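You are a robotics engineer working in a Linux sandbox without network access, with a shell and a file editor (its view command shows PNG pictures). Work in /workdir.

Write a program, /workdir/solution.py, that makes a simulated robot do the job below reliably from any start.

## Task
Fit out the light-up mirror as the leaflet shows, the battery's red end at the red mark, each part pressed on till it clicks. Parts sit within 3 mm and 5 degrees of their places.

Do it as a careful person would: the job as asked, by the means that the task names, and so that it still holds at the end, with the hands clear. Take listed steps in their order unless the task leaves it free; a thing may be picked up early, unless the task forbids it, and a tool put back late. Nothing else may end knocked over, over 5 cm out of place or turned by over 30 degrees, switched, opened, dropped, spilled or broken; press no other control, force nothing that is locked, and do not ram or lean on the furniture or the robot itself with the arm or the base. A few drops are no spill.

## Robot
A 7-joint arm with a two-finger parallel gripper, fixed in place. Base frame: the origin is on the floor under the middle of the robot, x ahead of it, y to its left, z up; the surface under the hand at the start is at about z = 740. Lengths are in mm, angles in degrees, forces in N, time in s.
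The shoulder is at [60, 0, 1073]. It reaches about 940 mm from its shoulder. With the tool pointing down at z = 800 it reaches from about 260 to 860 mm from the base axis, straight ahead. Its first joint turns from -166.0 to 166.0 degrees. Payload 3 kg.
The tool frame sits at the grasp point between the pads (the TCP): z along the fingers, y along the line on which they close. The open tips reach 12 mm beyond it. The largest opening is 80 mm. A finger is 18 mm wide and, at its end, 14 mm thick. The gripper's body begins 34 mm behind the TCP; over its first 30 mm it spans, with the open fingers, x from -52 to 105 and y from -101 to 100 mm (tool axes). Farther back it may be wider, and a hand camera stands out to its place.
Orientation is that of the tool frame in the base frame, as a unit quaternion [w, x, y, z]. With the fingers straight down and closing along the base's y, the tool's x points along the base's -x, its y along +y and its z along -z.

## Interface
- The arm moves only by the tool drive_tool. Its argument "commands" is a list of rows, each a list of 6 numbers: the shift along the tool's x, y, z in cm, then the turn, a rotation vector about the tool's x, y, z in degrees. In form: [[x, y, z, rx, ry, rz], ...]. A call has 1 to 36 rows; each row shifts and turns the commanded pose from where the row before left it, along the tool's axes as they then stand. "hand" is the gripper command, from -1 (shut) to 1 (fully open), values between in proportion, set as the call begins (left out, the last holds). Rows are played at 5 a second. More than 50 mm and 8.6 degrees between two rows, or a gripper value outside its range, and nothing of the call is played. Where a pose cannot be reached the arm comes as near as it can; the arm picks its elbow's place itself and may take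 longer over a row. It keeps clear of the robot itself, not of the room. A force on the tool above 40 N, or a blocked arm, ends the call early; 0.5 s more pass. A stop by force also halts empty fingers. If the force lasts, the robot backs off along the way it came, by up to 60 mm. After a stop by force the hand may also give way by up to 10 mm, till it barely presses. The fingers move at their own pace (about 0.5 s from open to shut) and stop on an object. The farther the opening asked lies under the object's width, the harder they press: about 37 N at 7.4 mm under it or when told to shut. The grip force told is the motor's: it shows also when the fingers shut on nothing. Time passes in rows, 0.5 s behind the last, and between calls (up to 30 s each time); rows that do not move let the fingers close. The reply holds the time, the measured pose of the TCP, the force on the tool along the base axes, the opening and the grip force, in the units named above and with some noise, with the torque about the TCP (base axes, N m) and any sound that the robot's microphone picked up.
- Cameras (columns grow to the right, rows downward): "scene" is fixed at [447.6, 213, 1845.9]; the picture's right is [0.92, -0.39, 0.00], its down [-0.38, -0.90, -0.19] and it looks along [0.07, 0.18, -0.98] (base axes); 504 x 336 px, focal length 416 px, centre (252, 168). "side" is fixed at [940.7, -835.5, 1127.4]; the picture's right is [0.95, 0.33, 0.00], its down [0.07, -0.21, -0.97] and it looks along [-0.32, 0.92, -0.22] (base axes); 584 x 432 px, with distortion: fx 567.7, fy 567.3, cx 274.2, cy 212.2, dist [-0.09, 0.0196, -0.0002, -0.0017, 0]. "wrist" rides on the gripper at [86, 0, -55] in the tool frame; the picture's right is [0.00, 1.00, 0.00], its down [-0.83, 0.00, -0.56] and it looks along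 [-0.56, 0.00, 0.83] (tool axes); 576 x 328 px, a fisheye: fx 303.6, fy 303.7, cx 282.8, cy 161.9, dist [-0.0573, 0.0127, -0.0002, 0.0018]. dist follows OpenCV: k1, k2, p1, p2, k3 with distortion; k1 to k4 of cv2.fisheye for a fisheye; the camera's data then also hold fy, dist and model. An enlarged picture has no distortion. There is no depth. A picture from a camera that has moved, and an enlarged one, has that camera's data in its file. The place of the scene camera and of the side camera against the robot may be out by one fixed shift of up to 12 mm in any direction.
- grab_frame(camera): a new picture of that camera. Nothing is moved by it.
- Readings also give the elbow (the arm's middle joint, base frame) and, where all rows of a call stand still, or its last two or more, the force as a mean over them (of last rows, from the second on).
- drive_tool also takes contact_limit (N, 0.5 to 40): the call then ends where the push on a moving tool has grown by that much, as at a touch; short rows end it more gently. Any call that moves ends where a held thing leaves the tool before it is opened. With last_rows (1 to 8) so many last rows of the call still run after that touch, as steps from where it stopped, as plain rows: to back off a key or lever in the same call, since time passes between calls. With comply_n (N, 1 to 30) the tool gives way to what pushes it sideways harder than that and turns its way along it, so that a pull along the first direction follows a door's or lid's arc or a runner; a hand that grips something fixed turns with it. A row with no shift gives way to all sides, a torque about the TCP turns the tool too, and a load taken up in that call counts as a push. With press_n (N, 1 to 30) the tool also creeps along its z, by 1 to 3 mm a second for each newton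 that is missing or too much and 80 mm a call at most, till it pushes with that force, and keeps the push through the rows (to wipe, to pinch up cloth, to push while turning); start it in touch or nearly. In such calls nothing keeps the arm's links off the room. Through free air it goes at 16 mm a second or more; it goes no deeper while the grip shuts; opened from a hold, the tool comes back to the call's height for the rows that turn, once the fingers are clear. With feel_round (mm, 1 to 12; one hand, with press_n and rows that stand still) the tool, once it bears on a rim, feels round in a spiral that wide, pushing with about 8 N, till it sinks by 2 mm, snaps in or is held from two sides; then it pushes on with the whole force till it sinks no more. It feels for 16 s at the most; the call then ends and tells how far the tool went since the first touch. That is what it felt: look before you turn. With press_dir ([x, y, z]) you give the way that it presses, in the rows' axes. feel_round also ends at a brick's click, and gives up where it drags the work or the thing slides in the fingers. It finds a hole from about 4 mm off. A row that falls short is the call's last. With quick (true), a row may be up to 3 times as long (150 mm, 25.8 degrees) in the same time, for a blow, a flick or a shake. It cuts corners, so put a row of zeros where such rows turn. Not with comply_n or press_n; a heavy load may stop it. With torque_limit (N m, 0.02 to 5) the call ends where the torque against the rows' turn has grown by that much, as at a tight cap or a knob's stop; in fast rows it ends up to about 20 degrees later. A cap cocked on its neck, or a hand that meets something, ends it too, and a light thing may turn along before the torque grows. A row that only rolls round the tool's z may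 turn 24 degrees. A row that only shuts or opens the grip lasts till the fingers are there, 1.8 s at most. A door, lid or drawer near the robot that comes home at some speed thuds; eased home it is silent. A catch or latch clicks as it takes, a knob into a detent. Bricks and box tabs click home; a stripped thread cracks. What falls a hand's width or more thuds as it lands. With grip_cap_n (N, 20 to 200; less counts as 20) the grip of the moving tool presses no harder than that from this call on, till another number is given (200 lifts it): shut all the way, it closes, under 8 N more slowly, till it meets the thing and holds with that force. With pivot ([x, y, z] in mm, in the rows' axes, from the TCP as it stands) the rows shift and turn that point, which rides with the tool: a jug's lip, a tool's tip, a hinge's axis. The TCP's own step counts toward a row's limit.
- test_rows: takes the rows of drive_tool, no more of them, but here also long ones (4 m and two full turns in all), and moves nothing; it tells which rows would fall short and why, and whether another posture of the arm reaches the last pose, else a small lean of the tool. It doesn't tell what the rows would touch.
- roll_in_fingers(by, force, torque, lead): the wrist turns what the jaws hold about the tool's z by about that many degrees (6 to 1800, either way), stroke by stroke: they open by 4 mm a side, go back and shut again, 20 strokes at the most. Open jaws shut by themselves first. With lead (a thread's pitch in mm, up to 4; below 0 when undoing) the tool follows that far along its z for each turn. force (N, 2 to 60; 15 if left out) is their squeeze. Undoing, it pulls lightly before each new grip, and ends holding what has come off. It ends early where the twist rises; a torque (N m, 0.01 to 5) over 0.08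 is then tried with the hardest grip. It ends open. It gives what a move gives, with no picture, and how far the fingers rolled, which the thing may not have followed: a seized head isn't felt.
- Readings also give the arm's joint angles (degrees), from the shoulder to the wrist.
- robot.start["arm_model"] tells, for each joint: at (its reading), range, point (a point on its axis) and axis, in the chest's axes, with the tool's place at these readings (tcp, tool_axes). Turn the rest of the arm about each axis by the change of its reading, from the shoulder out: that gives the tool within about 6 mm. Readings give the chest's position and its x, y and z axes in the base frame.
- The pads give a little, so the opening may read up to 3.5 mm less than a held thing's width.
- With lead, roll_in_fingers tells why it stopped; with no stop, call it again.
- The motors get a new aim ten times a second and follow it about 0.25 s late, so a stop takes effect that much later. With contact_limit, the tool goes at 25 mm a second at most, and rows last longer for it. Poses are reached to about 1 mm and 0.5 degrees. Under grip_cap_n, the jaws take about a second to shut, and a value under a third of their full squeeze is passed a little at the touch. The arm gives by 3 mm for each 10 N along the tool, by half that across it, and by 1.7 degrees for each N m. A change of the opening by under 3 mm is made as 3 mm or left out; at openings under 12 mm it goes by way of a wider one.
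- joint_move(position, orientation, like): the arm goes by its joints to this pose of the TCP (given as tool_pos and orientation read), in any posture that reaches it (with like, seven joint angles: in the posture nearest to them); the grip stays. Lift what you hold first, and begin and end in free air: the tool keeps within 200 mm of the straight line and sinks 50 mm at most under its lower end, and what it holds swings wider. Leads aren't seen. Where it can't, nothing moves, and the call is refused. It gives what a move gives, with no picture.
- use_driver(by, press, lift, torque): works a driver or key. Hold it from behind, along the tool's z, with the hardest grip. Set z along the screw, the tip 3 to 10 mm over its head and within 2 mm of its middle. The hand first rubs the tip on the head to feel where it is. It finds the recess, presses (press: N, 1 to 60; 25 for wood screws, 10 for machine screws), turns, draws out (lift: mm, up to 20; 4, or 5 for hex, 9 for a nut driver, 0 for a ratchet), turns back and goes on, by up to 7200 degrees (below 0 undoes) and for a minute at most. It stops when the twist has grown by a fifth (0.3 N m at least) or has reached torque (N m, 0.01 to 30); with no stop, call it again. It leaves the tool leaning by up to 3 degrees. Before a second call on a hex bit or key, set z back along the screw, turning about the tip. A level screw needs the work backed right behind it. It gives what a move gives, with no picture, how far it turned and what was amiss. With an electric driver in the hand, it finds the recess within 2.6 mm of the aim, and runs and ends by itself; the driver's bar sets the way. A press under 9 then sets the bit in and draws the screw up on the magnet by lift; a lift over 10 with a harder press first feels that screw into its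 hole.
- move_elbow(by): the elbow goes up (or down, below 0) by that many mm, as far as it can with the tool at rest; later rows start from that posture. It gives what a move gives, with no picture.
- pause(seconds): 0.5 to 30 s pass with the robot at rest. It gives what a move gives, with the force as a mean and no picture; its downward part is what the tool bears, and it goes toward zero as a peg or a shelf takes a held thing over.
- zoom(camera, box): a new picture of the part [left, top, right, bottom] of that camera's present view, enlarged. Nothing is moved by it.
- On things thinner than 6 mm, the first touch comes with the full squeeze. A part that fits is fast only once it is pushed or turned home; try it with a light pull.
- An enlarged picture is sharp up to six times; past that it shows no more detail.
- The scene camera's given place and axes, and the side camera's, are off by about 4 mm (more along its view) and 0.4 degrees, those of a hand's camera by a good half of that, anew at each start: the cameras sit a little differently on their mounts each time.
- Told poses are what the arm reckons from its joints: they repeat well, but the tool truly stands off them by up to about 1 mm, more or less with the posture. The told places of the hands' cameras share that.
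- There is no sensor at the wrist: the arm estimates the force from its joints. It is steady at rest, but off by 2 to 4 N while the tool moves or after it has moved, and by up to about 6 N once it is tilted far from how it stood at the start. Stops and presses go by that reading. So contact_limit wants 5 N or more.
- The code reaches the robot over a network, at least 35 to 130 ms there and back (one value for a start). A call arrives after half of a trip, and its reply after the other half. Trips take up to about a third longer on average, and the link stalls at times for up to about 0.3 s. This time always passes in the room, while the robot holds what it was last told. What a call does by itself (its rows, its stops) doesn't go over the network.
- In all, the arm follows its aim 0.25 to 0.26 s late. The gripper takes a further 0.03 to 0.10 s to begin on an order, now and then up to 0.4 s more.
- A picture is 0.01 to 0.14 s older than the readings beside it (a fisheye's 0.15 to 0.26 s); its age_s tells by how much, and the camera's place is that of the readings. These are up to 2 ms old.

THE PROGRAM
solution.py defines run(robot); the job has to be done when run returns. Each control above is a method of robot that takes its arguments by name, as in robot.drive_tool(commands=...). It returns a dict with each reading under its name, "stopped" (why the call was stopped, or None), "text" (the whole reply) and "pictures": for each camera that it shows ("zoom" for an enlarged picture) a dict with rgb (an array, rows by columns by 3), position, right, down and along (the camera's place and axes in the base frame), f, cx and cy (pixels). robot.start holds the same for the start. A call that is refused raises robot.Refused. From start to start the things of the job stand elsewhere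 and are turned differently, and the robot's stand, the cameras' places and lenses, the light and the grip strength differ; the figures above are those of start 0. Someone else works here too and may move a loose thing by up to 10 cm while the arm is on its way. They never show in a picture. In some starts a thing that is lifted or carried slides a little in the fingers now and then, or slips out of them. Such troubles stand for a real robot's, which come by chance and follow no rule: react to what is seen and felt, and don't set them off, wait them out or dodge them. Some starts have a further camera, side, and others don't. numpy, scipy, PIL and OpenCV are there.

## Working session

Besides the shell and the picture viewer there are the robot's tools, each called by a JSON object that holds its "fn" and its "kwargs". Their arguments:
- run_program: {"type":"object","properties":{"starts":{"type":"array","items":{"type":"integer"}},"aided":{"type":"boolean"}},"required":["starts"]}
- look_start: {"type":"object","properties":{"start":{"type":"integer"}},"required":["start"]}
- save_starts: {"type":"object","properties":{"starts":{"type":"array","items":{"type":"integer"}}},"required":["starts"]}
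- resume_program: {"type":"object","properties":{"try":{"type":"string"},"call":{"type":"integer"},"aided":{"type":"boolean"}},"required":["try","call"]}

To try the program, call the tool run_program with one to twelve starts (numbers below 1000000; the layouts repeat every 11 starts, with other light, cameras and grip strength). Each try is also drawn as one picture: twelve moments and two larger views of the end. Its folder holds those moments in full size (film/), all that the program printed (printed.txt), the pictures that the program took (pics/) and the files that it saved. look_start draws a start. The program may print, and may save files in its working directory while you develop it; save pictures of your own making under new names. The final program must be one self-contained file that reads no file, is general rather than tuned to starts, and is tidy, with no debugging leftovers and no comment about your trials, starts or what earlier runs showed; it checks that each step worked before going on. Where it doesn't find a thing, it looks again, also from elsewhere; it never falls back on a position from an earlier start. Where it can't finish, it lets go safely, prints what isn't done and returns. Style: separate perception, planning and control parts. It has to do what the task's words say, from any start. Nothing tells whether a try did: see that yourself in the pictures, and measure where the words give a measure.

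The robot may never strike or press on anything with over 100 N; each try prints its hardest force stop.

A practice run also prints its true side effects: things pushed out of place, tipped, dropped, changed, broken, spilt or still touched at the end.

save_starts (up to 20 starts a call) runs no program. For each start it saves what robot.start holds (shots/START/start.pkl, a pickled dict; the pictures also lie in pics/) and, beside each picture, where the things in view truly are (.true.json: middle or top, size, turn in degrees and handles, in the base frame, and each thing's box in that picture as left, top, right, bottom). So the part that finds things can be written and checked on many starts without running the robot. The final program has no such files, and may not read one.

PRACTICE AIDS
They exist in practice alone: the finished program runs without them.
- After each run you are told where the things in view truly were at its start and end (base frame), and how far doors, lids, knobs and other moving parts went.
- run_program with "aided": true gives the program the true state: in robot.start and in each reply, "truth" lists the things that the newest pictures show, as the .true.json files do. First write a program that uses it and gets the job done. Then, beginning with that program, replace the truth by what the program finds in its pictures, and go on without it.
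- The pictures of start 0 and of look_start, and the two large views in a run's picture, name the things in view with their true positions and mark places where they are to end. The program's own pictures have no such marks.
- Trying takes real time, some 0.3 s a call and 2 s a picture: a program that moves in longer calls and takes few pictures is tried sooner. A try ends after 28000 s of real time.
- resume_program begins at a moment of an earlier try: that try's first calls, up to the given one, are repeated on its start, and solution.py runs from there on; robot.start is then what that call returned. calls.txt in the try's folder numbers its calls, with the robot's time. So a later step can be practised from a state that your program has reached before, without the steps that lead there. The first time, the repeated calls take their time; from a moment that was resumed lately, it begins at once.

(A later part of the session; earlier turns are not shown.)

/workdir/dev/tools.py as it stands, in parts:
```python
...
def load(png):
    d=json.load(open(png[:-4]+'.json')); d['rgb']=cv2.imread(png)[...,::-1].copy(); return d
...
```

```bash
cd /workdir && cat src/31_camera.py src/32_edges.py
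```

```text
# ======================================================================================
# Perception
# ======================================================================================


class Camera:
    """A picture with the place and the lens it was taken with."""

    def __init__(self, data):
        self.rgb = data["rgb"]
        axes = Rotation.from_matrix(np.array([data["right"], data["down"], data["along"]]).T)
        self.pose = pose(axes.as_matrix(), data["position"])
        self.focal = np.array([data["f"], data.get("fy", data["f"])], float)
        self.centre = np.array([data["cx"], data["cy"]], float)
        self.fisheye = data["dist"] if data.get("model") == "fisheye" else None
        self._tone = None

    @property
    def eye(self):
        return self.pose[:3, 3]

    @property
    def size(self):
        return np.array(self.rgb.shape[1::-1])

    @property
    def tone(self):
        if self._tone is None:
            self._tone = cv2.GaussianBlur(self.rgb.astype(np.float32), (0, 0), 0.8)
        return self._tone

    def depth(self, points):
        return (points - self.eye) @ self.pose[:3, 2]

    def project(self, points):
        local = (np.asarray(points, float) - self.eye) @ self.pose[:3, :3]
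        if self.fisheye is None:
            return local[..., :2] / np.maximum(local[..., 2:], 1) * self.focal + self.centre
        off_axis = np.arctan2(np.linalg.norm(local[..., :2], axis=-1), local[..., 2])
        bent = off_axis * np.polyval([*self.fisheye[::-1], 1], off_axis ** 2)
        return unit(local[..., :2]) * bent[..., None] * self.focal + self.centre

    def hit(self, pixels, height):
        """Where the rays of pixels meet a level plane (pictures without distortion)."""
        xy = (np.asarray(pixels, float) - self.centre) / self.focal
        rays = xy @ self.pose[:3, :2].T + self.pose[:3, 2]
        return self.eye + rays * ((height - self.eye[2]) / np.minimum(rays[..., 2:], -1e-3))

    def shows(self, points, border=4):
        pixels = self.project(points)
        return ((pixels > border) & (pixels < self.size - border)).all(-1) & (self.depth(points) > 10)


def sample(image, pixels):
    """The image's values at pixel positions; pixel centres lie at halves."""
    where = (pixels.reshape(len(pixels), -1, 2) - 0.5).astype(np.float32)
    values = cv2.remap(image, where, None, cv2.INTER_LINEAR, borderMode=cv2.BORDER_REPLICATE)
    return values.reshape(pixels.shape[:-1] + image.shape[2:])


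def stitch(whole, tiles, zoom):
    """One large picture from enlarged parts of a camera's view."""
    large = copy(whole)
    large.focal, large.centre, large._tone = whole.focal * zoom, whole.centre * zoom, None
    size = np.rint(whole.size * zoom).astype(int)
    large.rgb = cv2.resize(whole.rgb, tuple(size), interpolation=cv2.INTER_LINEAR)
    for tile in tiles:
        scale = large.focal / tile.focal
        offset = large.centre - 0.5 - (tile.centre - 0.5) * scale
        cv2.warpAffine(tile.rgb, np.c_[np.diag(scale), offset], tuple(size), large.rgb,
                       cv2.INTER_LINEAR, cv2.BORDER_TRANSPARENT)
    return large


def silhouette(camera, points):
    """The convex outline of points in the picture."""
    return cv2.convexHull(np.rint(camera.project(points) - 0.5).clip(-9999, 9999).astype(np.int32))


def visible_edges(camera, solids, blockers=()):
    """The solids' edges that the picture shows; each solid is a shape and its pose.

    Solids hide those behind them, and blockers (clouds of points) hide everything.
    """
    width, height = camera.size
    hidden = np.zeros((height, width), np.uint8)
    for cloud in blockers:
        outline = silhouette(camera, cloud[camera.depth(cloud) > 5])
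        cv2.polylines(cv2.fillConvexPoly(hidden, outline, 1), [outline], True, 1, 9)
    found = [np.empty((0, 6))]
    for shape, T in sorted(solids, key=lambda solid: draw_order(camera, *solid)):
        hull = apply(T, shape.hull)
        if isinstance(shape, Lathe) and not camera.shows(hull).any():
            continue
        points, tangents = shape.edges(apply(inverse(T), camera.eye))
        edges = np.hstack([apply(T, points), tangents @ T[:3, :3].T])
        edges = edges[camera.shows(edges[:, :3])]
        columns, rows = camera.project(edges[:, :3]).astype(int).T
        found.append(edges[hidden[rows, columns] == 0])
        if np.ptp(shape.hull[:, 2]) > 0 and (camera.depth(hull) > 5).all():
            cv2.fillConvexPoly(hidden, silhouette(camera, hull), 1)
    return np.hsplit(np.vstack(found), 2)


def draw_order(camera, shape, T):
    """Near things first, then what is drawn on the frame, then the frame's body."""
    layer = 2 if shape is FRAME.shape else int(np.ptp(shape.hull[:, 2]) == 0)
    return layer, np.linalg.norm(apply(T, shape.hull.mean(0)) - camera.eye)


class Probe:
    """The picture's contrast across a model's edges, up to reach pixels on either side."""

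    def __init__(self, camera, points, tangents, reach):
        self.pixels = camera.project(points)
        along = unit(camera.project(points + 0.1 * tangents) - self.pixels)
        self.across, self.reach = along[:, ::-1] * [1, -1], int(reach) + 2
        steps = np.arange(-self.reach - 1, self.reach + 2)[:, None, None]
        where = (self.pixels[:, None, None] + self.across[:, None, None] * steps
                 + along[:, None, None] * np.array([-1.5, 0, 1.5])[:, None])
        profile = sample(camera.tone, where).mean(2)
        self.slope = np.linalg.norm(profile[:, 2:] - profile[:, :-2], axis=-1)
        self.contrast = self.slope / (profile[:, 1:-1].mean(-1) + 25)

    def votes(self, offsets, blur):
        """For each row of offsets, how much edge lies there."""
        strength = self.contrast / (self.contrast + 0.15)
        strength -= ndimage.minimum_filter1d(strength, 9, axis=1)
        strength = ndimage.maximum_filter1d(strength, 2 * int(blur) + 1, axis=1)
        strength = ndimage.gaussian_filter1d(strength, 0.6 * blur, axis=1)
        strength[:, [0, -1]] = strength.mean()
        columns = np.rint(offsets + self.reach).astype(int).clip(0, 2 * self.reach)
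        return strength[np.arange(len(strength)), columns].sum(1)

    def nearest(self):
        """The offset of the nearest clear edge at each point, and that edge's contrast."""
        slope, rows = self.slope, np.arange(len(self.slope))
        peaks = (slope[:, 1:-1] >= slope[:, :-2]) & (slope[:, 1:-1] > slope[:, 2:])
        contrast, offsets = self.contrast[:, 1:-1] * peaks, np.arange(1 - self.reach, self.reach)
        best = (contrast / (contrast + 0.15) * np.exp(-0.5 * (offsets / (0.35 * self.reach)) ** 2)).argmax(1)
        before, at, after = (slope[rows, best + k] for k in range(3))
        fraction = 0.5 * (before - after) / np.minimum(before - 2 * at + after, -1e-6)
        return offsets[best] + fraction.clip(-1, 1), contrast[rows, best]


def robust_step(jacobian, offsets, contrast, prior):
    """The change that brings a model's edges onto the picture's, and the share of them that agree."""
    change = np.zeros(jacobian.shape[1])
    for _ in range(8):
        weights = (contrast / (contrast + 0.1)) ** 2 / (1 + (offsets - jacobian @ change) ** 2)
        change = np.linalg.solve((jacobian.T * weights) @ jacobian + np.diag(4 / prior ** 2),
                                 (jacobian.T * weights) @ offsets)
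    return change, np.mean((np.abs(offsets - jacobian @ change) < 1.6) & (contrast > 0.05))


def fit_edges(camera, solids, motion, span, blockers=(), rounds=3):
    """Finds how solids have moved: the x, each within its span, for which motion(x) fits best.

    Returns x and the share of the visible edges that the picture bears out.
    """
    span = np.array(span, float)
    x, quality, count = np.zeros(len(span)), 0.0, {2: 21, 3: 13, 4: 9, 5: 7, 6: 5}[len(span)]
    grid = lattice(*[np.linspace(-1, 1, count)] * len(span))
    for stage in range(rounds + 2):
        moved = motion(x)
        points, tangents = visible_edges(camera, [(shape, moved @ T) for shape, T in solids], blockers)
        if len(points) < 12:
            return x, 0.0
        keep = slice(None, None, len(points) // 500 + 1) if stage < rounds else slice(None)
        points, tangents = points[keep], tangents[keep]
        rates = np.stack([camera.project(apply(motion(x + step) @ inverse(moved), points))
                          - camera.project(points) for step in 0.02 * np.eye(len(x))], -1) / 0.02
        if stage < rounds:
            window = span * 0.4 ** stage
            reach = np.percentile((np.linalg.norm(rates, axis=1) * window).sum(1), 80)
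            probe = Probe(camera, points, tangents, np.clip(reach, 4, 120))
            jacobian = np.einsum("ik,ikd->id", probe.across, rates)
            blur = max(1.0, np.median(np.abs(jacobian * window).sum(1)) / (count - 1))
            x = x + window * grid[probe.votes((grid * window) @ jacobian.T, blur).argmax()]
        else:
            probe = Probe(camera, points, tangents, 4)
            change, quality = robust_step(np.einsum("ik,ikd->id", probe.across, rates), *probe.nearest(), span)
            x = x + change
    return x, quality


def sliding(thing):
    """A thing's motion on its surface: a shift and, unless it makes no difference, a turn."""
    centre = shift(*thing.middle)
    return lambda x: centre @ flat(x[0], x[1], 0, *x[2:]) @ inverse(centre)


def stands_round(thing):
    return thing.kind.round and abs(thing.pose[2, 2]) > 0.9


def solids_of(thing, fitted=()):
    """The solids that a thing shows; for the frame, with the parts fitted to it."""
    if thing.kind is not FRAME:
        return [thing.solid]
    return [thing.solid] + [(shape, thing.pose @ T) for shape, T in [*FITTINGS, *MARKINGS, *fitted]]


def locate(camera, thing, reach, swing, blockers=(), fitted=(), rounds=3):
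    """The thing where its edges are seen, within reach and swing of where it is thought to be."""
    span = [reach, reach] if stands_round(thing) else [reach, reach, swing]
    x, quality = fit_edges(camera, solids_of(thing, fitted), sliding(thing), span, blockers, rounds)
    return Thing(thing.kind, sliding(thing)(x) @ thing.pose), quality
```

```bash
cd /workdir && cat src/33_survey.py src/41_kinematics.py dev/c1.py dev/lib.py dev/dbg.py dev/t5.py
```

```text
def filled(mask):
    return ndimage.binary_fill_holes(mask)


def opened(mask, size):
    return cv2.morphologyEx(mask.astype(np.uint8), cv2.MORPH_OPEN, np.ones((size, size))) > 0


class View:
    """A picture of the table from above, sorted into colour classes by comparison with the wood."""

    def __init__(self, camera):
        self.camera = camera
        self.scale = camera.focal[0] / (camera.eye[2] - TABLE_TOP)
        red, green, blue = np.moveaxis(np.log(camera.tone + 8), -1, 0)
        warmth = np.clip((red - blue) * 250, 0, 255).astype(np.uint8)
        warm = cv2.threshold(warmth, 0, 1, cv2.THRESH_OTSU)[1]
        labels, _ = ndimage.label(opened(warm, int(14 * self.scale) + 1))
        areas = np.bincount(labels.ravel(), minlength=2)[1:]
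        wood = np.isin(labels, 1 + np.flatnonzero(areas >= 0.25 * areas.max()))
        self.table = np.zeros(wood.shape, np.uint8)
        cv2.fillConvexPoly(self.table, cv2.convexHull(cv2.findNonZero(wood.astype(np.uint8))), 1)
        u, v, light = (band - np.median(band[wood]) for band in (red - green, green - blue, green))
        self.redness = u - 0.55 * v
        self.classes = np.select(
            [self.redness > 0.25, (v - 1.8 * u > 0.22) & (v > -0.12), u + v < -0.85, u + v > -0.29, light > 0.28],
            [RED, YELLOW, BLUE, WOOD, WHITE], DARK).astype(np.uint8)

    def at(self, points, image=None):
        """The classes seen at points, or another image's values; 0 outside the picture."""
        image = self.classes if image is None else image
        pixels = np.floor(self.camera.project(points)).astype(int)
        inside = pixels.clip(0, self.camera.size - 1)
        return image[inside[..., 1], inside[..., 0]] * (inside == pixels).all(-1)

    def mask(self, thing):
        outline = silhouette(self.camera, apply(thing.pose, thing.kind.shape.hull))
        return cv2.fillConvexPoly(np.zeros_like(self.table), outline, 1) > 0

    def learn_frame(self, frame):
        """Sets the frame's own tint apart from white, so that a globe on it stands out."""
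        pale = self.mask(frame) & (self.classes == WHITE)
        if pale.any():
            tint = cv2.GaussianBlur(self.redness, (0, 0), 1.5)
            self.classes[pale & (tint > np.median(tint[pale]) - 0.035)] = PINK

    def patches(self, kind, allowed):
        """Pixels at the middles of patches that have the kind's colour and breadth."""
        mask = cv2.morphologyEx((self.classes & kind.colour > 0).astype(np.uint8), cv2.MORPH_CLOSE, np.ones((3, 3)))
        mask = (filled(mask & self.table) if kind.breadth[1] > 20 else mask) & allowed
        coarse = max(1, int(kind.breadth[0] * self.scale / 5))
        radius = cv2.distanceTransform(np.pad(mask[::coarse, ::coarse], 1).astype(np.uint8), cv2.DIST_L2, 5)
        radius = radius[1:-1, 1:-1] * coarse / self.scale
        spread = kind.breadth[0] * self.scale / coarse
        smooth = cv2.GaussianBlur(radius, (0, 0), spread)
        peaks = (smooth == ndimage.maximum_filter(smooth, 2 * int(spread) + 3))
        return np.argwhere(peaks & (radius > kind.breadth[0]) & (radius < kind.breadth[1]))[:, ::-1] * coarse + 0.5

    def likeness(self, thing, shifts):
        """How well the colours in and round the thing match it, for each of the shifts."""
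        shape, camera = thing.kind.shape, self.camera
        facing = (unit(apply(inverse(thing.pose), camera.eye) - shape.points) * shape.normals).sum(1)
        area = np.cumsum(shape.areas * facing.clip(0) * (facing > 0.25) * (shape.paints != ANY))
        chosen = np.searchsorted(area, (np.arange(151) + 0.5) / 151 * area[-1])
        seen = self.at(apply(thing.pose, shape.points[chosen]) + shifts[:, None])
        inside = np.where(seen == 0, 0.7, seen & shape.paints[chosen] > 0).mean(1)
        outline = camera.project(apply(thing.pose, shape.hull[::len(shape.hull) // 150 + 1]))
        outline = outline[ConvexHull(outline).vertices]
        outline = np.vstack([outline, outline[:1]])
        length = np.r_[0, np.cumsum(np.linalg.norm(np.diff(outline, axis=0), axis=1))]
        ring = np.stack([np.interp(np.linspace(0, length[-1], 60), length, line) for line in outline.T], 1)
        ring += unit(ring - ring.mean(0)) * self.scale * (2 + 0.04 * thing.kind.size.max())
        ring = camera.hit(ring, thing.middle[2]) + shifts[:, None]
        spill = (self.at(ring) & thing.kind.colour > 0) & (self.at(ring, self.table) > 0)
        return inside - 0.6 * spill.mean(1)

    def match(self, kind, rest, spot, yaws):
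        """The best likeness of the kind lying near the spot, and the thing that gives it."""
        reach, swing = 0.35 * kind.size.max(), 180 / len(yaws)
        for _ in range(3):
            shifts = lattice(*[np.linspace(-reach, reach, 7)] * 2, [0])
            scores = np.array([self.likeness(Thing(kind, flat(*spot, yaw) @ rest), shifts) for yaw in yaws])
            row, column = np.unravel_index(scores.argmax(), scores.shape)
            spot, yaw = spot + shifts[column], yaws[row]
            yaws = yaw + swing * np.linspace(-1, 1, 5) if len(yaws) > 1 else yaws
            reach, swing = reach / 3, swing / 2
        return scores.max(), Thing(kind, flat(*spot, yaw) @ rest)

    def candidates(self, kind, allowed, surface=lambda pixel: TABLE_TOP, rests=None):
        """Where the kind seems to lie, likeliest first."""
        found = []
        for pixel in self.patches(kind, allowed):
            for rest in kind.rests[:rests]:
                floor = surface(pixel)
                spot = np.r_[self.camera.hit(pixel, floor + apply(rest, kind.middle)[2])[:2], floor]
                period = 180 if len(kind.spins) in (2, 4) else 360
                yaws = [0] if stands_round(Thing(kind, rest)) else np.arange(0, period, period / 16)
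                found.append(self.match(kind, rest, spot, yaws))
        return sorted(found, key=lambda entry: -entry[0])


def find_frame(view, fitted):
    """The frame, told from its likenesses and turned the right way by its edges; else None."""
    tried = []
    for _, rough in view.candidates(FRAME, view.table > 0)[:3]:
        for spin in FRAME.spins:
            tried.append(locate(view.camera, Thing(FRAME, rough.pose @ turn(Z, spin)), 24, 8, fitted=fitted, rounds=4))
    frame, quality = max(tried, key=lambda entry: entry[1], default=(None, 0))
    return frame if quality > 0.45 else None


def find_rack(view, allowed):
    for likeness, rough in view.candidates(RACK, allowed)[:1]:
        if likeness > 0.7:
            return locate(view.camera, rough, 8, 5)[0]
    return None


def find_leaflet(view, allowed):
    """The leaning sheet whose foot, laid along a side of the largest pale patch, covers it best."""
    labels, count = ndimage.label(opened(filled((view.classes != WOOD) & allowed), int(50 * view.scale)))
    if not count:
        return None
    patch = labels == 1 + np.argmax(ndimage.sum(view.classes == WHITE, labels, range(1, count + 1)))
    outline = cv2.convexHull(cv2.findNonZero(patch.astype(np.uint8)))
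    corners = view.camera.hit(cv2.approxPolyDP(outline, 8 * view.scale, True)[:, 0], TABLE_TOP)
    tried = []
    for a, b in zip(corners, np.roll(corners, 1, axis=0)):
        yaw = bearing(b - a) + 180 * (np.cross(b - a, corners.mean(0) - a)[2] < 0)
        for along in np.linspace(-0.5, 0.5, 5) * (LEAFLET.size[0] - np.linalg.norm(b - a)):
            sheet = Thing(LEAFLET, flat(*(a + b) / 2, yaw) @ shift(along, 0, 0) @ LEAFLET.rests[0])
            sheet.pose = shift(*sheet.middle - apply(sheet.pose, [0, -LEAFLET.size[1] / 2, 0])) @ sheet.pose
            sheet.pose[2, 3] = TABLE_TOP + LEAFLET.rests[0][2, 3]
            covered = view.mask(sheet) & allowed
            tried.append(((covered & patch).sum() / (covered | patch).sum(), sheet))
    overlap, sheet = max(tried, key=lambda entry: entry[0])
    return locate(view.camera, sheet, 30, 6, rounds=4)[0] if overlap > 0.55 else None


def floor_under(point, platforms):
    """The height of the frame or the rack if the point is over one of them, else the table's."""
    for thing in platforms:
        if (np.abs(apply(inverse(thing.pose), point)[:2]) < thing.kind.size[:2] / 2).all():
            return thing.pose[2, 3] + thing.kind.size[2]
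    return TABLE_TOP


def find_parts(view, wanted, allowed, platforms):
    """The loose parts in view, at most as many of each kind as are wanted."""
    def surface(pixel):
        return floor_under(view.camera.hit(pixel, TABLE_TOP + DECK + 10), platforms)

    tried = []
    for kind in PARTS:
        for likeness, rough in view.candidates(kind, allowed, surface) if wanted[kind] else ():
            if likeness > 0.55:
                part, quality = locate(view.camera, rough, 3, 12, rounds=2)
                tried.append((likeness + 0.7 * quality + 0.1 * usual(part), part))
    parts = []
    for score, part in sorted(tried, key=lambda entry: -entry[0]):
        apart = all(np.linalg.norm(part.middle - other.middle) > 0.42 * (part.kind.size.min() + other.kind.size.min())
                    for other in parts)
        if score > 1.0 and apart and sum(other.kind is part.kind for other in parts) < wanted[part.kind]:
            parts.append(part)
    return parts


def usual(part):
    """Whether the part lies in its kind's first way."""
    return part.pose[2, :3] @ part.kind.rests[0][2, :3] > 0.9 or (
        part.kind.round and abs(part.pose[2, 2] - part.kind.rests[0][2, 2]) < 0.3)


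# ======================================================================================
# Planning
# ======================================================================================


class Kinematics:
    """The arm's model; every method works on a batch of postures or poses."""

    def __init__(self, start):
        model, axes = start["arm_model"], np.array(start["chest axes"])
        chest = np.array(start["chest position"])
        self.zero, self.limits = np.radians(model["at"]), np.radians(model["range"])
        self.points = chest + np.array(model["point"]) @ axes
        self.axes = unit(np.array(model["axis"]) @ axes)
        tool_axes = Rotation.from_matrix((np.array(model["tool_axes"]) @ axes).T).as_matrix()
        self.tool = pose(tool_axes, chest + np.array(model["tcp"]) @ axes)
        self.skew = np.array([np.cross(np.eye(3), axis) for axis in self.axes])
        self.shoulder = self.points[0]

    def azimuth(self, points):
        return bearing(points - self.shoulder)

    def radius(self, points):
        return np.linalg.norm((points - self.shoulder)[..., :2], axis=-1)

    def forward(self, q):
        """The tool's axes and place, and a point on each joint's axis with its direction."""
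        R, t = np.tile(np.eye(3), (len(q), 1, 1)), np.zeros((len(q), 3))
        points, axes = np.empty((2, len(q), 7, 3))
        for j, K in enumerate(self.skew):
            points[:, j], axes[:, j] = R @ self.points[j] + t, R @ self.axes[j]
            change = (q[:, j] - self.zero[j])[:, None, None]
            R = R @ (np.eye(3) + np.sin(change) * K + (1 - np.cos(change)) * (K @ K))
            t = points[:, j] - R @ self.points[j]
        return R @ self.tool[:3, :3], R @ self.tool[:3, 3] + t, points, axes

    def refine(self, poses, q, steps):
        """Postures for the poses, from the guesses q, and whether they reach them."""
        low, high = self.limits.T
        for step in range(steps):
            R, p, points, axes = self.forward(q)
            twist = Rotation.from_matrix(poses[:, :3, :3] @ R.transpose(0, 2, 1)).as_rotvec()
            error = np.hstack([(poses[:, :3, 3] - p) / 300, twist])[..., None]
            Jt = np.concatenate([np.cross(axes, p[:, None] - points) / 300, axes], 2)
            J = Jt.transpose(0, 2, 1)
            drift = -2 * ((2 * q - low - high) / (high - low)) ** 5
            drift[:, 2] -= 0.6 * q[:, 2]
            drift = drift[..., None] * (0.15 if step < steps - 6 else 0)
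            dq = (Jt @ np.linalg.solve(J @ Jt + 5e-4 * np.eye(6), error - J @ drift) + drift)[..., 0]
            dq /= np.maximum(1, np.abs(dq).max(1, keepdims=True) / 0.35)
            q = np.clip(q + dq, low + 0.08, high - 0.08)
        return q, np.linalg.norm(error[..., 0], axis=1) < 0.004

    def strain(self, q):
        """How awkward postures are: near a limit, swivelled, or with a straight wrist or elbow."""
        room = np.degrees(np.minimum(q - self.limits[:, 0], self.limits[:, 1] - q))
        near = (np.clip(1 - room / 30, 0, 1) ** 2).sum(1)
        straight = np.clip(1 - np.degrees(q[:, [3, 5]]) / [45, 35], 0, None) ** 2
        return 4 * near + 3 * straight.sum(1) + 0.5 * q[:, 2] ** 2 + 0.25 * q[:, 4] ** 2

    def solve(self, poses):
        """The easiest posture for each pose and its strain, which is infinite out of reach."""
        poses = np.asarray(poses)
        azimuth = self.azimuth(poses[:, :3, 3] - 200 * poses[:, :3, 2])
        roll = wrap(azimuth + 225 - yaw_of(poses)) - 45
        guess = np.tile([0, 0.3, 0, 1.9, 0, 1.0, 0], (len(poses), 1))
        guess[:, 0], guess[:, 6] = np.radians(azimuth), np.radians(roll)
        q, reached = self.refine(poses, guess, 30)
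        return q, np.where(reached, self.strain(q), np.inf)

    def spheres(self, q):
        """Centres and radii of spheres that cover the arm from the upper arm to the flange."""
        R, tcp, points, axes = self.forward(q)
        shoulder, elbow, wrist, side = points[:, 1], points[:, 3], points[:, 4], axes[:, 5]
        balls = [((shoulder + points[:, 2]) / 2, 95), (elbow, 120), (0.65 * elbow + 0.35 * wrist, 85),
                 (0.3 * elbow + 0.7 * wrist + 75 * side, 50), (wrist + 72 * side, 60),
                 (wrist - 12 * side, 60), (tcp - 240 * R[..., 2], 55), (tcp - 185 * R[..., 2], 52)]
        return np.stack([centre for centre, _ in balls], 1), np.array([r for _, r in balls], float)


import pickle, time
class Arm:
    def __init__(self, robot):
        self.robot, self.state = robot, robot.start
    @property
    def tool(self):
        w, x, y, z = self.state["orientation"]
        return pose(Rotation.from_quat([x, y, z, w]).as_matrix(), self.state["tool_pos"])
    def follow(self, poses, rest=0, **options):
        rows, here = [], self.tool
        for goal in poses:
            twist = Rotation.from_matrix(here[:3, :3].T @ goal[:3, :3]).as_rotvec()
            way = goal[:3, 3] - here[:3, 3]
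            count = int(max(np.linalg.norm(way) / 45, np.degrees(np.linalg.norm(twist)) / 8)) + 1
            for i in range(count):
                axes = here[:3, :3] @ Rotation.from_rotvec(twist * i / count).as_matrix()
                rows.append(np.r_[way @ axes / count / 10, np.degrees(twist) / count].tolist())
            here = goal
        rows += [[0.0] * 6] * rest
        for first in range(0, len(rows), 36):
            self.state = self.robot.drive_tool(commands=rows[first:first + 36], **options)
            if self.state["stopped"]:
                print(self.state['text']); return False
        return True
def run(robot):
    t0=time.time()
    arm=Arm(robot); kin=Kinematics(robot.start); c=Camera(robot.start['pictures']['scene'])
    L=np.log(cv2.GaussianBlur(c.rgb,(0,0),1.5).astype(np.float32)+5); w=L[...,0]-L[...,2]
    w8=np.clip(w*250,0,255).astype(np.uint8); th,m=cv2.threshold(w8,0,1,cv2.THRESH_OTSU)
    m=cv2.morphologyEx(m,cv2.MORPH_OPEN,np.ones((5,5))); n,lab,st,_=cv2.connectedComponentsWithStats(m)
    big=[i for i in range(1,n) if st[i,4]>.25*st[1:,4].max()]
    hull=cv2.convexHull(np.argwhere(np.isin(lab,big))[:,::-1].astype(np.int32)); mask=cv2.fillConvexPoly(np.zeros_like(m),hull,1)
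    px=np.argwhere(mask[::6,::6])[:,::-1]*6.; P=c.hit(px,740); P=P[kin.radius(P)<900]
    mid=kin.azimuth(P.mean(0)); T=arm.tool; az0=kin.azimuth(T[:3,3]); rel=yaw_of(T)-az0
    az=mid+np.arange(-110,111,10.); poses=np.array([tool_pose([*(kin.shoulder+400*heading(a))[:2],1020],a+rel) for a in az])
    q,s=kin.solve(poses); C,R=kin.spheres(q); C=np.concatenate([C,(poses[:,:3,3]+[0,0,60])[:,None]],1); R=np.r_[R,115]
    rays=unit(P-c.eye); d=np.linalg.norm(np.cross((C-c.eye)[:,:,None],rays),axis=-1)
    hidden=(d<R[:,None]+20).any(1).mean(1); cost=hidden+np.abs(az-az0)*.0002+np.abs(az-mid)*.0002
    i=cost.argmin(); print('mid',round(mid),'from',round(az0),'to',round(az[i]),hidden[i].round(3))
    r0=kin.radius(T[:3,3]); path=[]
    for f in np.linspace(0,1,int(abs(az[i]-az0)/6)+3)[1:]:
        a=az0+(az[i]-az0)*f; path.append(tool_pose([*(kin.shoulder+(r0+(400-r0)*min(1,3*f))*heading(a))[:2],T[2,3]+(1020-T[2,3])*min(1,3*f)],a+rel))
    arm.follow(path,rest=1); print(arm.state['joint angles'],np.degrees(q[i]).round(),(arm.tool[:3,3]-poses[i][:3,3]).round(1),time.time()-t0)
    whole=robot.grab_frame(camera='scene')['pictures']['scene']; W,H=c.size; tiles=[]
    for i in range(3):
        for j in range(3):
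            u=np.clip(i*(W-W/2.9)/2,0,W); v=j*(H-H/2.9)/2
            tiles.append(robot.zoom(camera='scene',box=[float(x) for x in (u,v,min(W,u+W/2.9),min(H,v+H/2.9))])['pictures']['zoom'])
    pickle.dump(dict(whole=whole,tiles=tiles,state=arm.state,start=robot.start),open('survey.pkl','wb'))
    print(time.time()-t0)
import pickle,sys,glob,json,time,os
def src(*names):
    for f in sorted(glob.glob('/workdir/src/*.py')):
        if not names or os.path.basename(f)[:2] in names: exec(compile(open(f).read(),f,'exec'),sys._getframe(1).f_globals)
def save(f,im):
    import cv2, numpy as np
    cv2.imwrite(f,np.ascontiguousarray(im[...,::-1]))
def grid(ims,cols):
    import numpy as np
    h=max(i.shape[0] for i in ims); w=max(i.shape[1] for i in ims)
    out=np.zeros((h*((len(ims)+cols-1)//cols),w*cols,3),np.uint8)
    for k,i in enumerate(ims): out[k//cols*h:k//cols*h+i.shape[0],k%cols*w:k%cols*w+i.shape[1]]=i
    return out
def draw(camera, solids, blockers=(), im=None, colour=(255,0,255)):
    im = camera.rgb.copy() if im is None else im
    P,_ = visible_edges(camera, solids, blockers)
    for u,v in camera.project(P).astype(int): im[v,u]=colour
    return im
PAL=np.zeros((128,3),np.uint8); PAL[[WOOD,WHITE,PINK,DARK,YELLOW,BLUE,RED]]=[(130,90,50),(255,255,255),(255,170,200),(40,40,40),(255,255,0),(0,80,255),(255,0,0)]
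from lib import *; src('10','20','31','32','33'); exec(open('dbg.py').read())
ims=[]; out={}
for d in sorted(glob.glob('/workdir/runs/018_*')):
    s=pickle.load(open(d+'/survey.pkl','rb')); c=stitch(Camera(s['whole']),[Camera(t) for t in s['tiles']],3)
    v=View(c); F=find_frame(v,[]); t2=time.time()
    n=d.split('start')[1]
    tr=json.load(open(f"/workdir/shots/{n}/pics/000_side.true.json"))['things']
    v.learn_frame(F); ok=(v.table>0)&~v.mask(F); L=find_leaflet(v,ok); R=find_rack(v,ok); t3=time.time()
    P=find_parts(v,{k:len(k.seats) for k in PARTS},ok&~v.mask(L)&~v.mask(R),[F,R])
    off=F.middle[:2]-tr[0]['centre'][:2]
    e=[min(np.linalg.norm(p.middle[:2]-off-t['centre'][:2]) for p in P) for t in tr[1:]]
    print(d[-8:],np.round([t3-t2,time.time()-t3],1),[sum(p.kind is k for p in P) for k in PARTS],[p.kind.name for p in P if not usual(p)],np.max(e).round(1))
    im=c.rgb.copy()
    for th in (F,L,R,*P): draw(c,solids_of(th),im=im,colour=(0,255,0))
    ims.append(im); out[n]=[(t.kind.name,t.pose) for t in (F,L,R,*P)]
pickle.dump(out,open('found.pkl','wb'))
save('/workdir/m2.png',grid([cv2.resize(i,None,fx=.33,fy=.33,interpolation=cv2.INTER_AREA) for i in ims],4)); save('/workdir/m1.png',ims[7])
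```

```bash
cd /workdir && cat dev/base.py dev/e7.py dev/e8.py dev/e9.py; python -c "
import json
for n in (0,1):
    print(json.dumps(json.load(open(f'shots/{n}/pics/000_side.true.json'))['things'][:4])[:1500])
"; cat runs/016_start0/printed.txt | head -50
```

```text
import numpy as np, cv2, pickle, time
from scipy.spatial.transform import Rotation

def unit(v):
    v = np.asarray(v, float)
    return v / np.linalg.norm(v, axis=-1, keepdims=True)
def rot(axis, deg):
    return Rotation.from_rotvec(unit(axis) * np.radians(deg)).as_matrix()
def pose(R, p):
    T = np.eye(4); T[:3, :3] = R; T[:3, 3] = p
    return T
def tool_axes(yaw, pitch=0.0):
    """x (camera side) points to heading yaw; pitch>0 lowers the camera side."""
    return rot([0,0,1], yaw) @ rot([0,1,0], pitch) @ np.diag([1., -1., -1.])
def heading(deg):
    return np.array([np.cos(np.radians(deg)), np.sin(np.radians(deg)), 0.])

class Kin:
    def __init__(s, start):
        m = start['arm_model']; A = np.array(start['chest axes']); c = np.array(start['chest position'])
        s.q0 = np.radians(m['at']); s.lim = np.radians(m['range'])
        s.pts = c + np.array(m['point']) @ A; s.axes = unit(np.array(m['axis']) @ A)
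        s.R0 = Rotation.from_matrix((np.array(m['tool_axes']) @ A).T).as_matrix(); s.p0 = c + np.array(m['tcp']) @ A
        s.K = np.array([np.cross(np.eye(3), a) for a in s.axes]); s.KK = s.K @ s.K
    def fk(s, q):
        n = len(q); R = np.tile(np.eye(3), (n,1,1)); t = np.zeros((n,3)); P = np.empty((n,7,3)); A = np.empty((n,7,3))
        d = q - s.q0
        for j in range(7):
            P[:,j] = R @ s.pts[j] + t; A[:,j] = R @ s.axes[j]
            R = R @ (np.eye(3) + np.sin(d[:,j])[:,None,None]*s.K[j] + (1-np.cos(d[:,j]))[:,None,None]*s.KK[j])
            t = P[:,j] - R @ s.pts[j]
        return R @ s.R0, R @ s.p0 + t, P, A
    def ik(s, T, q, it=60, pull=0.15):
        q = q.copy(); lo, hi = s.lim[:,0]+.05, s.lim[:,1]-.05
        mid = s.lim.mean(1); half = (s.lim[:,1]-s.lim[:,0])/2
        for k in range(it):
            R,p,P,A = s.fk(q)
            e = np.concatenate([(T[:,:3,3]-p)/300, Rotation.from_matrix(T[:,:3,:3] @ R.transpose(0,2,1)).as_rotvec()],1)
            J = np.concatenate([np.cross(A, p[:,None]-P)/300, A],2).transpose(0,2,1)
            Jp = J.transpose(0,2,1) @ np.linalg.inv(J @ J.transpose(0,2,1) + 1e-3*np.eye(6))
            u = (q-mid)/half; g = -u**5*2; g[:,2] -= 0.6*q[:,2]
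            g *= pull if k < it-12 else 0
            dq = (Jp @ (e - (J @ g[...,None])[...,0])[...,None])[...,0] + g
            dq /= np.maximum(1, np.abs(dq).max(1, keepdims=True)/0.35)
            q = np.clip(q+dq, lo, hi)
        return q, (np.linalg.norm(e[:,:3],axis=1)*300 < 1) & (np.linalg.norm(e[:,3:],axis=1) < .005)
    def solve(s, T):
        az = np.arctan2(T[1,3], T[0,3]-60)
        seeds = np.array([[az, .3, 0, 1.9, 0, 1.0, r] for r in np.radians([-160,-45,70])]+[[az+a,.6,-a,1.9,w,.8,r] for a in (-.7,.7) for w in (-1.5,1.5) for r in (-2,.5)])
        q, ok = s.ik(np.tile(T,(len(seeds),1,1)), seeds)
        cost = (((q-s.lim.mean(1))/(s.lim[:,1]-s.lim[:,0])*2)**6).sum(1) + q[:,2]**2*.3 + 100*~ok
        i = cost.argmin()
        return q[i], ok[i]

class Cam:
    def __init__(s, d):
        s.rgb = d.get('rgb'); s.p = np.array(d['position'], float)
        s.R = Rotation.from_matrix(np.array([d['right'], d['down'], d['along']])).as_matrix()
        s.f = np.array([d['f'], d.get('fy', d['f'])]); s.c = np.array([d['cx'], d['cy']])
        s.model = d.get('model'); s.dist = np.array(d.get('dist', []), float)
    def project(s, P):
        X = (np.asarray(P, float) - s.p) @ s.R.T
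        if s.model == 'fisheye':
            r = np.maximum(np.hypot(X[...,0], X[...,1]), 1e-9); t = np.arctan2(r, X[...,2]); k = s.dist
            xy = X[...,:2] * (t*(1+k[0]*t**2+k[1]*t**4+k[2]*t**6+k[3]*t**8)/r)[...,None]
        else:
            xy = X[...,:2] / X[...,2:]
            if s.model:
                k1,k2,p1,p2,k3 = s.dist; x,y = xy[...,0],xy[...,1]; r2 = x*x+y*y; g = 1+k1*r2+k2*r2**2+k3*r2**3
                xy = np.stack([x*g+2*p1*x*y+p2*(r2+2*x*x), y*g+p1*(r2+2*y*y)+2*p2*x*y],-1)
        return xy*s.f + s.c
    def ray(s, uv):
        xy = (np.asarray(uv,float)-s.c)/s.f
        if s.model == 'fisheye':
            r = np.maximum(np.linalg.norm(xy,axis=-1),1e-9); t = r.copy(); k = s.dist
            for _ in range(10): t = r/(1+k[0]*t**2+k[1]*t**4+k[2]*t**6+k[3]*t**8)
            d = np.concatenate([xy*(np.sin(t)/r)[...,None], np.cos(t)[...,None]],-1)
        else:
            d = unit(np.concatenate([xy, np.ones_like(xy[...,:1])],-1))
        return d @ s.R
    def hit(s, uv, z):
        d = s.ray(uv); return s.p + d*((z-s.p[2])/d[...,2])[...,None]

class Bot:
    def __init__(s, robot):
        s.r = robot; s.last = robot.start; s.cmd = s.T; s.log = []; s.shots = []
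        try: s.kin = Kin(robot.start)
        except KeyError: s.kin = Kin(pickle.load(open('/workdir/shots/0/start.pkl','rb')))
    @property
    def T(s):
        w,x,y,z = s.last['orientation']
        return pose(Rotation.from_quat([x,y,z,w]).as_matrix(), s.last['tool_pos'])
    def say(s, tag=''):
        l = s.last
        extra = [t for t in l['text'].split('\n') if t.split(':')[0] not in ('time_s','tool_pos','orientation','wrist_force','moment','finger_gap','grip_force','joint angles','elbow','chest position','chest axes') and not t.startswith(('joints allow','stopped in'))]
        print(tag, 't', l['time_s'], l['tool_pos'], 'F', l['wrist_force'], 'gap', l['finger_gap'], l['grip_force'], (l['stopped'] or '')[:30], [e for e in extra if 'mean' not in e])
    def jump(s, T):
        q, ok = s.kin.solve(T); x,y,z,w = Rotation.from_matrix(T[:3,:3]).as_quat()
        if not ok: print('no ik')
        s.last = s.r.joint_move(position=T[:3,3].tolist(), orientation=[w,x,y,z], like=np.degrees(q).tolist())
        s.cmd = T
        if s.last['stopped']: s.say('JUMP STOPPED'); raise SystemExit
    def rows(s, Ts, step=40, turn=8):
        cur = s.cmd; out = []
        for T in Ts:
            rv = Rotation.from_matrix(cur[:3,:3].T @ T[:3,:3]).as_rotvec(); d = T[:3,3]-cur[:3,3]
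            n = max(1, int(np.ceil(max(np.linalg.norm(d)/step, np.degrees(np.linalg.norm(rv))/turn))))
            for i in range(n):
                R = cur[:3,:3] @ Rotation.from_rotvec(rv*i/n).as_matrix()
                out.append([*(R.T @ d/n/10), *np.degrees(rv/n)])
            cur = T
        return [[float(v) for v in r] for r in out]
    def line(s, *Ts, step=40, turn=8, rest=0, **kw):
        s.last = s.r.drive_tool(commands=s.rows(Ts, step, turn)+[[0]*6]*rest, **kw)
        s.cmd = Ts[-1]
        if s.last['stopped'] or 'press_n' in kw: s.resync()
    def resync(s):
        s.cmd = pose(s.cmd[:3,:3], [s.cmd[0,3], s.cmd[1,3], s.T[2,3]])
    def goto(s, T, z=930):
        s.line(pose(s.cmd[:3,:3],[*s.cmd[:2,3],max(z,s.cmd[2,3])])); s.jump(pose(T[:3,:3],[*T[:2,3],z])); s.line(T)
    def grip(s, gap, n=3, **kw):
        s.last = s.r.drive_tool(commands=[[0]*6]*n, hand=gap/40-1, **kw)
    def keep(s, r, name, tag):
        d = r['pictures'][name]; s.shots.append(dict(tag=tag, pic=d, T=s.T, truth=r.get('truth'), gap=s.last['finger_gap'])); return Cam(d)
    def grab(s, cam='wrist', tag=''):
        return s.keep(s.r.grab_frame(camera=cam), cam, tag)
    def zoom(s, box, cam='wrist', tag=''):
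        if cam == 'wrist': box = np.clip(box, 0, [576,328,576,328])
        return s.keep(s.r.zoom(camera=cam, box=[float(b) for b in box]), 'zoom', tag)
    def zoom_at(s, c, P, k, cam='wrist', tag=''):
        h, w = c.rgb.shape[:2]; u, v = c.project(P); a, b = w/2/k, h/2/k
        u = np.clip(u, a, w-a); v = np.clip(v, b, h-b)
        return s.zoom([u-a, v-b, u+a, v+b], cam, tag)
    def view_pose(s, P, yaw, dist, pitch=-34):
        R = tool_axes(yaw, pitch); along = R @ np.array([-.5623,0,.827])
        return pose(R, np.asarray(P,float) - along*dist - R @ np.array([85.5,0,-55]))
    def save(s):
        pickle.dump(s.shots, open('shots.pkl','wb'))
def run(robot):
    b = Bot(robot)
    L=lying([631.4,141,156.2]); a=L[:3,2]
    b.grip(28)
    G=pose(tool_axes(156.2),[*(L[:2,3]+8*a[:2]),753.8])
    b.goto(up(G,30)); b.line(G,step=10); b.say('down'); b.grip(0,4); b.say('grip')
    b.line(up(G,60)); c=look(b,apply(b.T,[0,0,5]),tag='hand')
    S=pose(tool_axes(60),[540,60,754.3])   # top toward heading 60, pin toward 240
    b.goto(up(S,20)); b.line(S,step=10); b.say('down'); b.grip(28); b.line(up(S,50))
    x=[*(S[:2,3]-8*heading(60)[:2]),60]
    c=look(b,lying(x)[:3,3]); x,q=fit([c],LA,lying,x,[4,4,10]); print(x,q); show('a',c,[(LA,lying(x))])
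    L=lying(x); a=L[:3,2]; th=50
    R=tool_axes(x[2]+180,-th); p=L[:3,3]+13*a-R[:,2]*3; p[2]=740+15.7
    G=pose(R,p); b.goto(up(G,30)); b.line(G,step=10); b.say('down'); b.grip(0,4); b.say('grip'); H=inv(b.T)@L
    b.line(up(G,60))
    c=look(b,apply(b.T@H,[0,0,3]),tag='hand'); T=b.T
    pl=lambda y:T@pose(np.eye(3),y[:3])@H@pose(rot([0,1,0],y[3]),[0,0,0])
    y,q=fit([c],LA,pl,[0,0,0,0],[2,1,2,8]); print('inhand',y,q); show('b',c,[(LA,pl(y))]); H=inv(T)@pl(y); print(H.round(2))
    ax=H[:3,2]; phi=np.degrees(np.arctan2(-ax[0],-ax[2])); print('phi',phi)
    sock=apply(FR0,[116,-46,12]); R=tool_axes(280,phi); o=R@H[:3,3]
    G=pose(R,sock-o); b.goto(up(G,20)); b.say('hover')
    c=look(b,sock+[0,0,12],3,tag='hover'); show('c',c,[(LA,b.T@H)])

    ex,ey=heading(280),heading(10)
    def proud(): return np.round((b.T@H)[:3,3]-sock,1)@np.array([ex,ey,[0,0,1]]).T
    for dx,dy in ((-2,0),(-1.3,0),(-.6,0),(0,0),(.6,0),(1.3,0),(2,0)):
        G2=pose(R,G[:3,3]+dx*ex+dy*ey); b.line(up(G2,13)); b.line(up(G2,4),step=1,contact_limit=7); print(dx,dy,proud().round(1),b.last['wrist_force'],bool(b.last['stopped']))
        b.line(up(G2,13))
    for dx,dy in ((2.5,0),(0,-2.5)):
        G2=pose(R,G[:3,3]+dx*ex+dy*ey); b.line(up(G2,13)); b.line(up(G2,4),step=1,contact_limit=5); print(dx,dy,proud().round(1),b.last['wrist_force'],bool(b.last['stopped']))
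        b.last=robot.drive_tool(commands=[[0]*6]*10,press_n=8 if dx else 25,feel_round=4,press_dir=(R.T@[0,0,-1]).tolist()); b.say('feel'); print(proud().round(1))
        b.cmd=b.T
        c=look(b,sock+[0,0,8],3,tag='ins')
        if dx: b.line(up(b.cmd,14))
    b.grip(28); b.line(up(G,40)); c=look(b,sock+[0,0,8],3,tag='after'); show('d',c,[(LA,pose(np.eye(3),sock))])
    b.save()
def run(robot):
    b = Bot(robot); b.cmd=pose(tool_axes(280,39.2),b.T[:3,3])
    F=refit_frame(b,flat([490,360,-46],766))
    b.grip(52)
    G=pose(tool_axes(-51+180),[265.9,479,761])
    b.goto(up(G,40)); b.line(G,step=10); b.grip(0,4); b.say('grip')
    b.line(up(G,60)); c=look(b,apply(b.T,[0,0,5]),2,tag='hand')
    S=pose(tool_axes(240),[540,60,761.3])
    b.goto(up(S,20)); b.line(S,step=10); b.say('down'); b.grip(52); b.line(up(S,50))
    gl=lambda x:lying(x,758.4,85.5)
    x=[540,60,60]
    for i in range(2):
        c=look(b,gl(x)[:3,3],2.5,'globe'); x,q=fit([c],GL,gl,x,[4,4,10]); print(x,q); show('a',c,[(GL,gl(x))])
    L=gl(x); th=54
    R=tool_axes(x[2]+180,-th); p=L[:3,3]-R[:,2]*3+[0,0,1]
    G=pose(R,p); b.goto(up(G,40)); b.line(G,step=10); b.say('down'); b.grip(0,4); b.say('grip'); H=inv(b.T)@L
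    b.line(up(G,60))
    c=look(b,apply(b.T@H,[0,0,-5]),2,tag='hand'); T=b.T
    pl=lambda y:T@pose(np.eye(3),y[:3])@H@pose(rot([0,1,0],y[3])@rot([1,0,0],y[4]),[0,0,0])
    y,q=fit([c],GL,pl,[0,0,0,0,0],[2,1,2,8,3]); print('inhand',y,q); show('b',c,[(GL,pl(y))])
    ax=H[:3,2]; phi=np.degrees(np.arctan2(-ax[0],-ax[2])); print('phi',phi)
    sock=apply(F,[116,-46,26]); R=tool_axes(280,phi); H[1,3]=0; o=R@H[:3,3]
    G=pose(R,sock-o); b.goto(up(G,40)); b.say('hover')
    c=look(b,sock,2,tag='hover'); show('c',c,[(GL,b.T@H)])
    b.line(up(G,16),step=3,contact_limit=7); b.say('in')
    b.line(up(G,-2),step=1,contact_limit=7); b.say('touch'); print('   above',(b.T[:3,3]-G[:3,3]).round(1))
    c=look(b,sock-[0,0,10],2,tag='ins')
    b.line(up(b.cmd,-14),step=.5,contact_limit=30); b.say('press'); print('   above',(b.T[:3,3]-G[:3,3]).round(1))
    c=look(b,sock-[0,0,10],2,tag='ins')
    b.grip(50); b.line(up(G,50)); c=look(b,sock,2,tag='after'); show('d',c,[(GL,pose(np.eye(3),sock))])
    F=refit_frame(b,F); fy=np.degrees(np.arctan2(F[1,0],F[0,0]))
    for n,x,w,hz,tgt,tz in (('battery',[587.4,190.1,-148.2],28,22,(0,-100),766-10),('cover',[732,72.5,-73.2],35,18,(0,-100),766),('button',[667.1,281.2,200],18,14,(-105,-100),766),('knob',[688.2,174.5,240],24,16,(105,-100),766)):
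        b.grip(w+12); gz=max(hz+3,15)
        G=pose(tool_axes(x[2]),[x[0],x[1],740+gz]); b.goto(up(G,30)); b.line(G,step=10); b.grip(0,4); b.say(n+' grip'); gz=b.T[2,3]-740; off=b.T[:3,3]-G[:3,3]; ox=off@G[:3,0]
        b.line(up(G,60)); c=look(b,apply(b.T,[0,0,12]),2,tag='hand')
        P=apply(F,[*tgt,0]); R=tool_axes(fy if n in('battery','cover') else 200); G=pose(R,np.array([P[0],P[1],tz+gz])+ox*R[:,0])
        b.goto(up(G,30)); b.line(up(G,17),step=5); c=look(b,P,2,tag='hover')
        push(b,G,4,tag=n)
        b.grip(w+10); b.line(up(G,50)); c=look(b,P,2,tag='after')
    b.save()
def run(robot):
    b = Bot(robot); F=FR0
    fy=np.degrees(np.arctan2(F[1,0],F[0,0]))
    for n,x,w,hz,tgt,tz in (('battery',[587.4,190.1,-148.2],28,22,(0,-100),766-10),('cover',[732,72.5,-73.2],35,18,(0,-100),766),('button',[667.1,281.2,200],18,14,(-105,-100),766),('knob',[688.2,174.5,240],24,16,(105,-100),766)):
        b.grip(w+12); gz=max(hz+3,15)
        G=pose(tool_axes(x[2]),[x[0],x[1],740+gz]); b.goto(up(G,30)); b.line(G,step=10); b.grip(0,4); b.say(n+' grip'); gz=b.T[2,3]-740; off=b.T[:3,3]-G[:3,3]; ox=off@G[:3,0]
        b.line(up(G,60)); c=look(b,apply(b.T,[0,0,12]),2,tag='hand')
        P=apply(F,[*tgt,0]); R=tool_axes(fy if n in('battery','cover') else 200); G=pose(R,np.array([P[0],P[1],tz+gz])+ox*R[:,0])
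        b.goto(up(G,30)); b.line(up(G,17),step=5); c=look(b,P,2,tag='hover')
        push(b,G,4,tag=n)
        b.grip(w+10); b.line(up(G,50)); c=look(b,P,2,tag='after')
    b.save()
[{"name": "mirror frame", "centre": [490.0, 362.0, 759.0], "size": [296.0, 266.0, 38.0], "yaw": -45.0, "tilt": 0, "foot_top_z": [740.0, 778.0], "box": [186, 218, 341, 277]}, {"name": "plug-in lamp", "centre": [826.0, 284.0, 748.0], "size": [16.0, 16.0, 28.0], "yaw": -123.0, "tilt": 90, "foot_top_z": [740.0, 756.0], "box": [394, 266, 407, 275]}, {"name": "frosted globe", "centre": [182.0, 628.0, 758.0], "size": [39.0, 37.0, 45.0], "yaw": -36.0, "tilt": 85, "foot_top_z": [738.0, 778.0], "box": [185, 203, 202, 217]}, {"name": "plug-in lamp", "centre": [799.0, 314.0, 748.0], "size": [16.0, 16.0, 28.0], "yaw": 9.0, "tilt": 90, "foot_top_z": [740.0, 756.0], "box": [382, 260, 396, 268]}]
[{"name": "mirror frame", "centre": [483.0, 350.0, 759.0], "size": [296.0, 266.0, 38.0], "yaw": -116.0, "tilt": 0, "foot_top_z": [740.0, 778.0], "box": [204, 184, 395, 275]}, {"name": "plug-in lamp", "centre": [541.0, 46.0, 748.0], "size": [16.0, 16.0, 28.0], "yaw": 152.0, "tilt": 90, "foot_top_z": [740.0, 756.0], "box": [262, 301, 279, 315]}, {"name": "frosted globe", "centre": [259.0, 443.0, 758.0], "size": [39.0, 37.0, 45.0], "yaw": 133.0, "tilt": 85, "foot_top_z": [738.0, 778.0], "box": [213, 182, 233, 200]}, {"name": "plug-in lamp", "centre": [832.0, 87.0, 748.0], "size": [16.0, 16.0, 28.0], "yaw": 158.0, "tilt": 90, "foot_top_z": [740.0, 756.0], "box": [460, 326, 481, 342]}]
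battery grip t 9.5 [587.4, 189.5, 764.8] F [-2.4, 2.6, 0.3] gap 27.2 36.9  []
battery touch t 22.7 [419.0, 291.3, 788.3] F [-2.3, 0.6, 1.7] gap 27.2 36.8 stopped in row 14: the force o []
   above [-0.4  0.4  7.5]
battery press t 28.9 [419.2, 291.3, 781.7] F [-10.0, -2.1, 19.4] gap 27.2 37.2  ['heard: snap']
   above [-0.2  0.4  0.9]
cover grip t 42.4 [731.7, 72.4, 760.9] F [-2.3, 2.2, -1.3] gap 34.6 36.8  []
cover touch t 56.0 [419.5, 291.0, 788.2] F [-1.5, -0.2, 0.5] gap 34.6 37.2 stopped in row 19: the force o []
   above [ 0.3 -0.1  1.3]
cover press t 61.6 [419.2, 290.7, 787.0] F [-1.7, -0.1, -1.2] gap 34.6 36.9 stopped in row 25: the force o ['heard: snap']
   above [-0.  -0.4  0.1]
button grip t 75.2 [667.3, 281.3, 756.9] F [-1.5, 0.5, -0.4] gap 17.0 37.4  []
button touch t 88.6 [345.4, 366.0, 785.4] F [-2.0, 1.9, -1.9] gap 17.0 37.0 stopped in row 19: the force o []
   above [-0.3  0.   2.5]
button press t 94.5 [345.5, 365.8, 782.3] F [-2.8, 0.8, -0.8] gap 16.6 37.0 stopped in row 27: the force o ['heard: snap']
   above [-0.2 -0.2 -0.6]
knob grip t 107.4 [688.4, 174.7, 759.2] F [0.0, 2.5, -1.4] gap 22.7 36.9  []
knob touch t 119.1 [493.4, 216.4, 795.5] F [-2.5, 1.7, 0.0] gap 22.7 36.8 stopped in row 10: the force o []
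   above [ 0.2  0.  10.3]
knob press t 125.3 [493.0, 216.2, 786.1] F [-4.3, -1.1, 10.2] gap 22.7 37.1  ['heard: snap']
   above [-0.2 -0.2  0.9]
```

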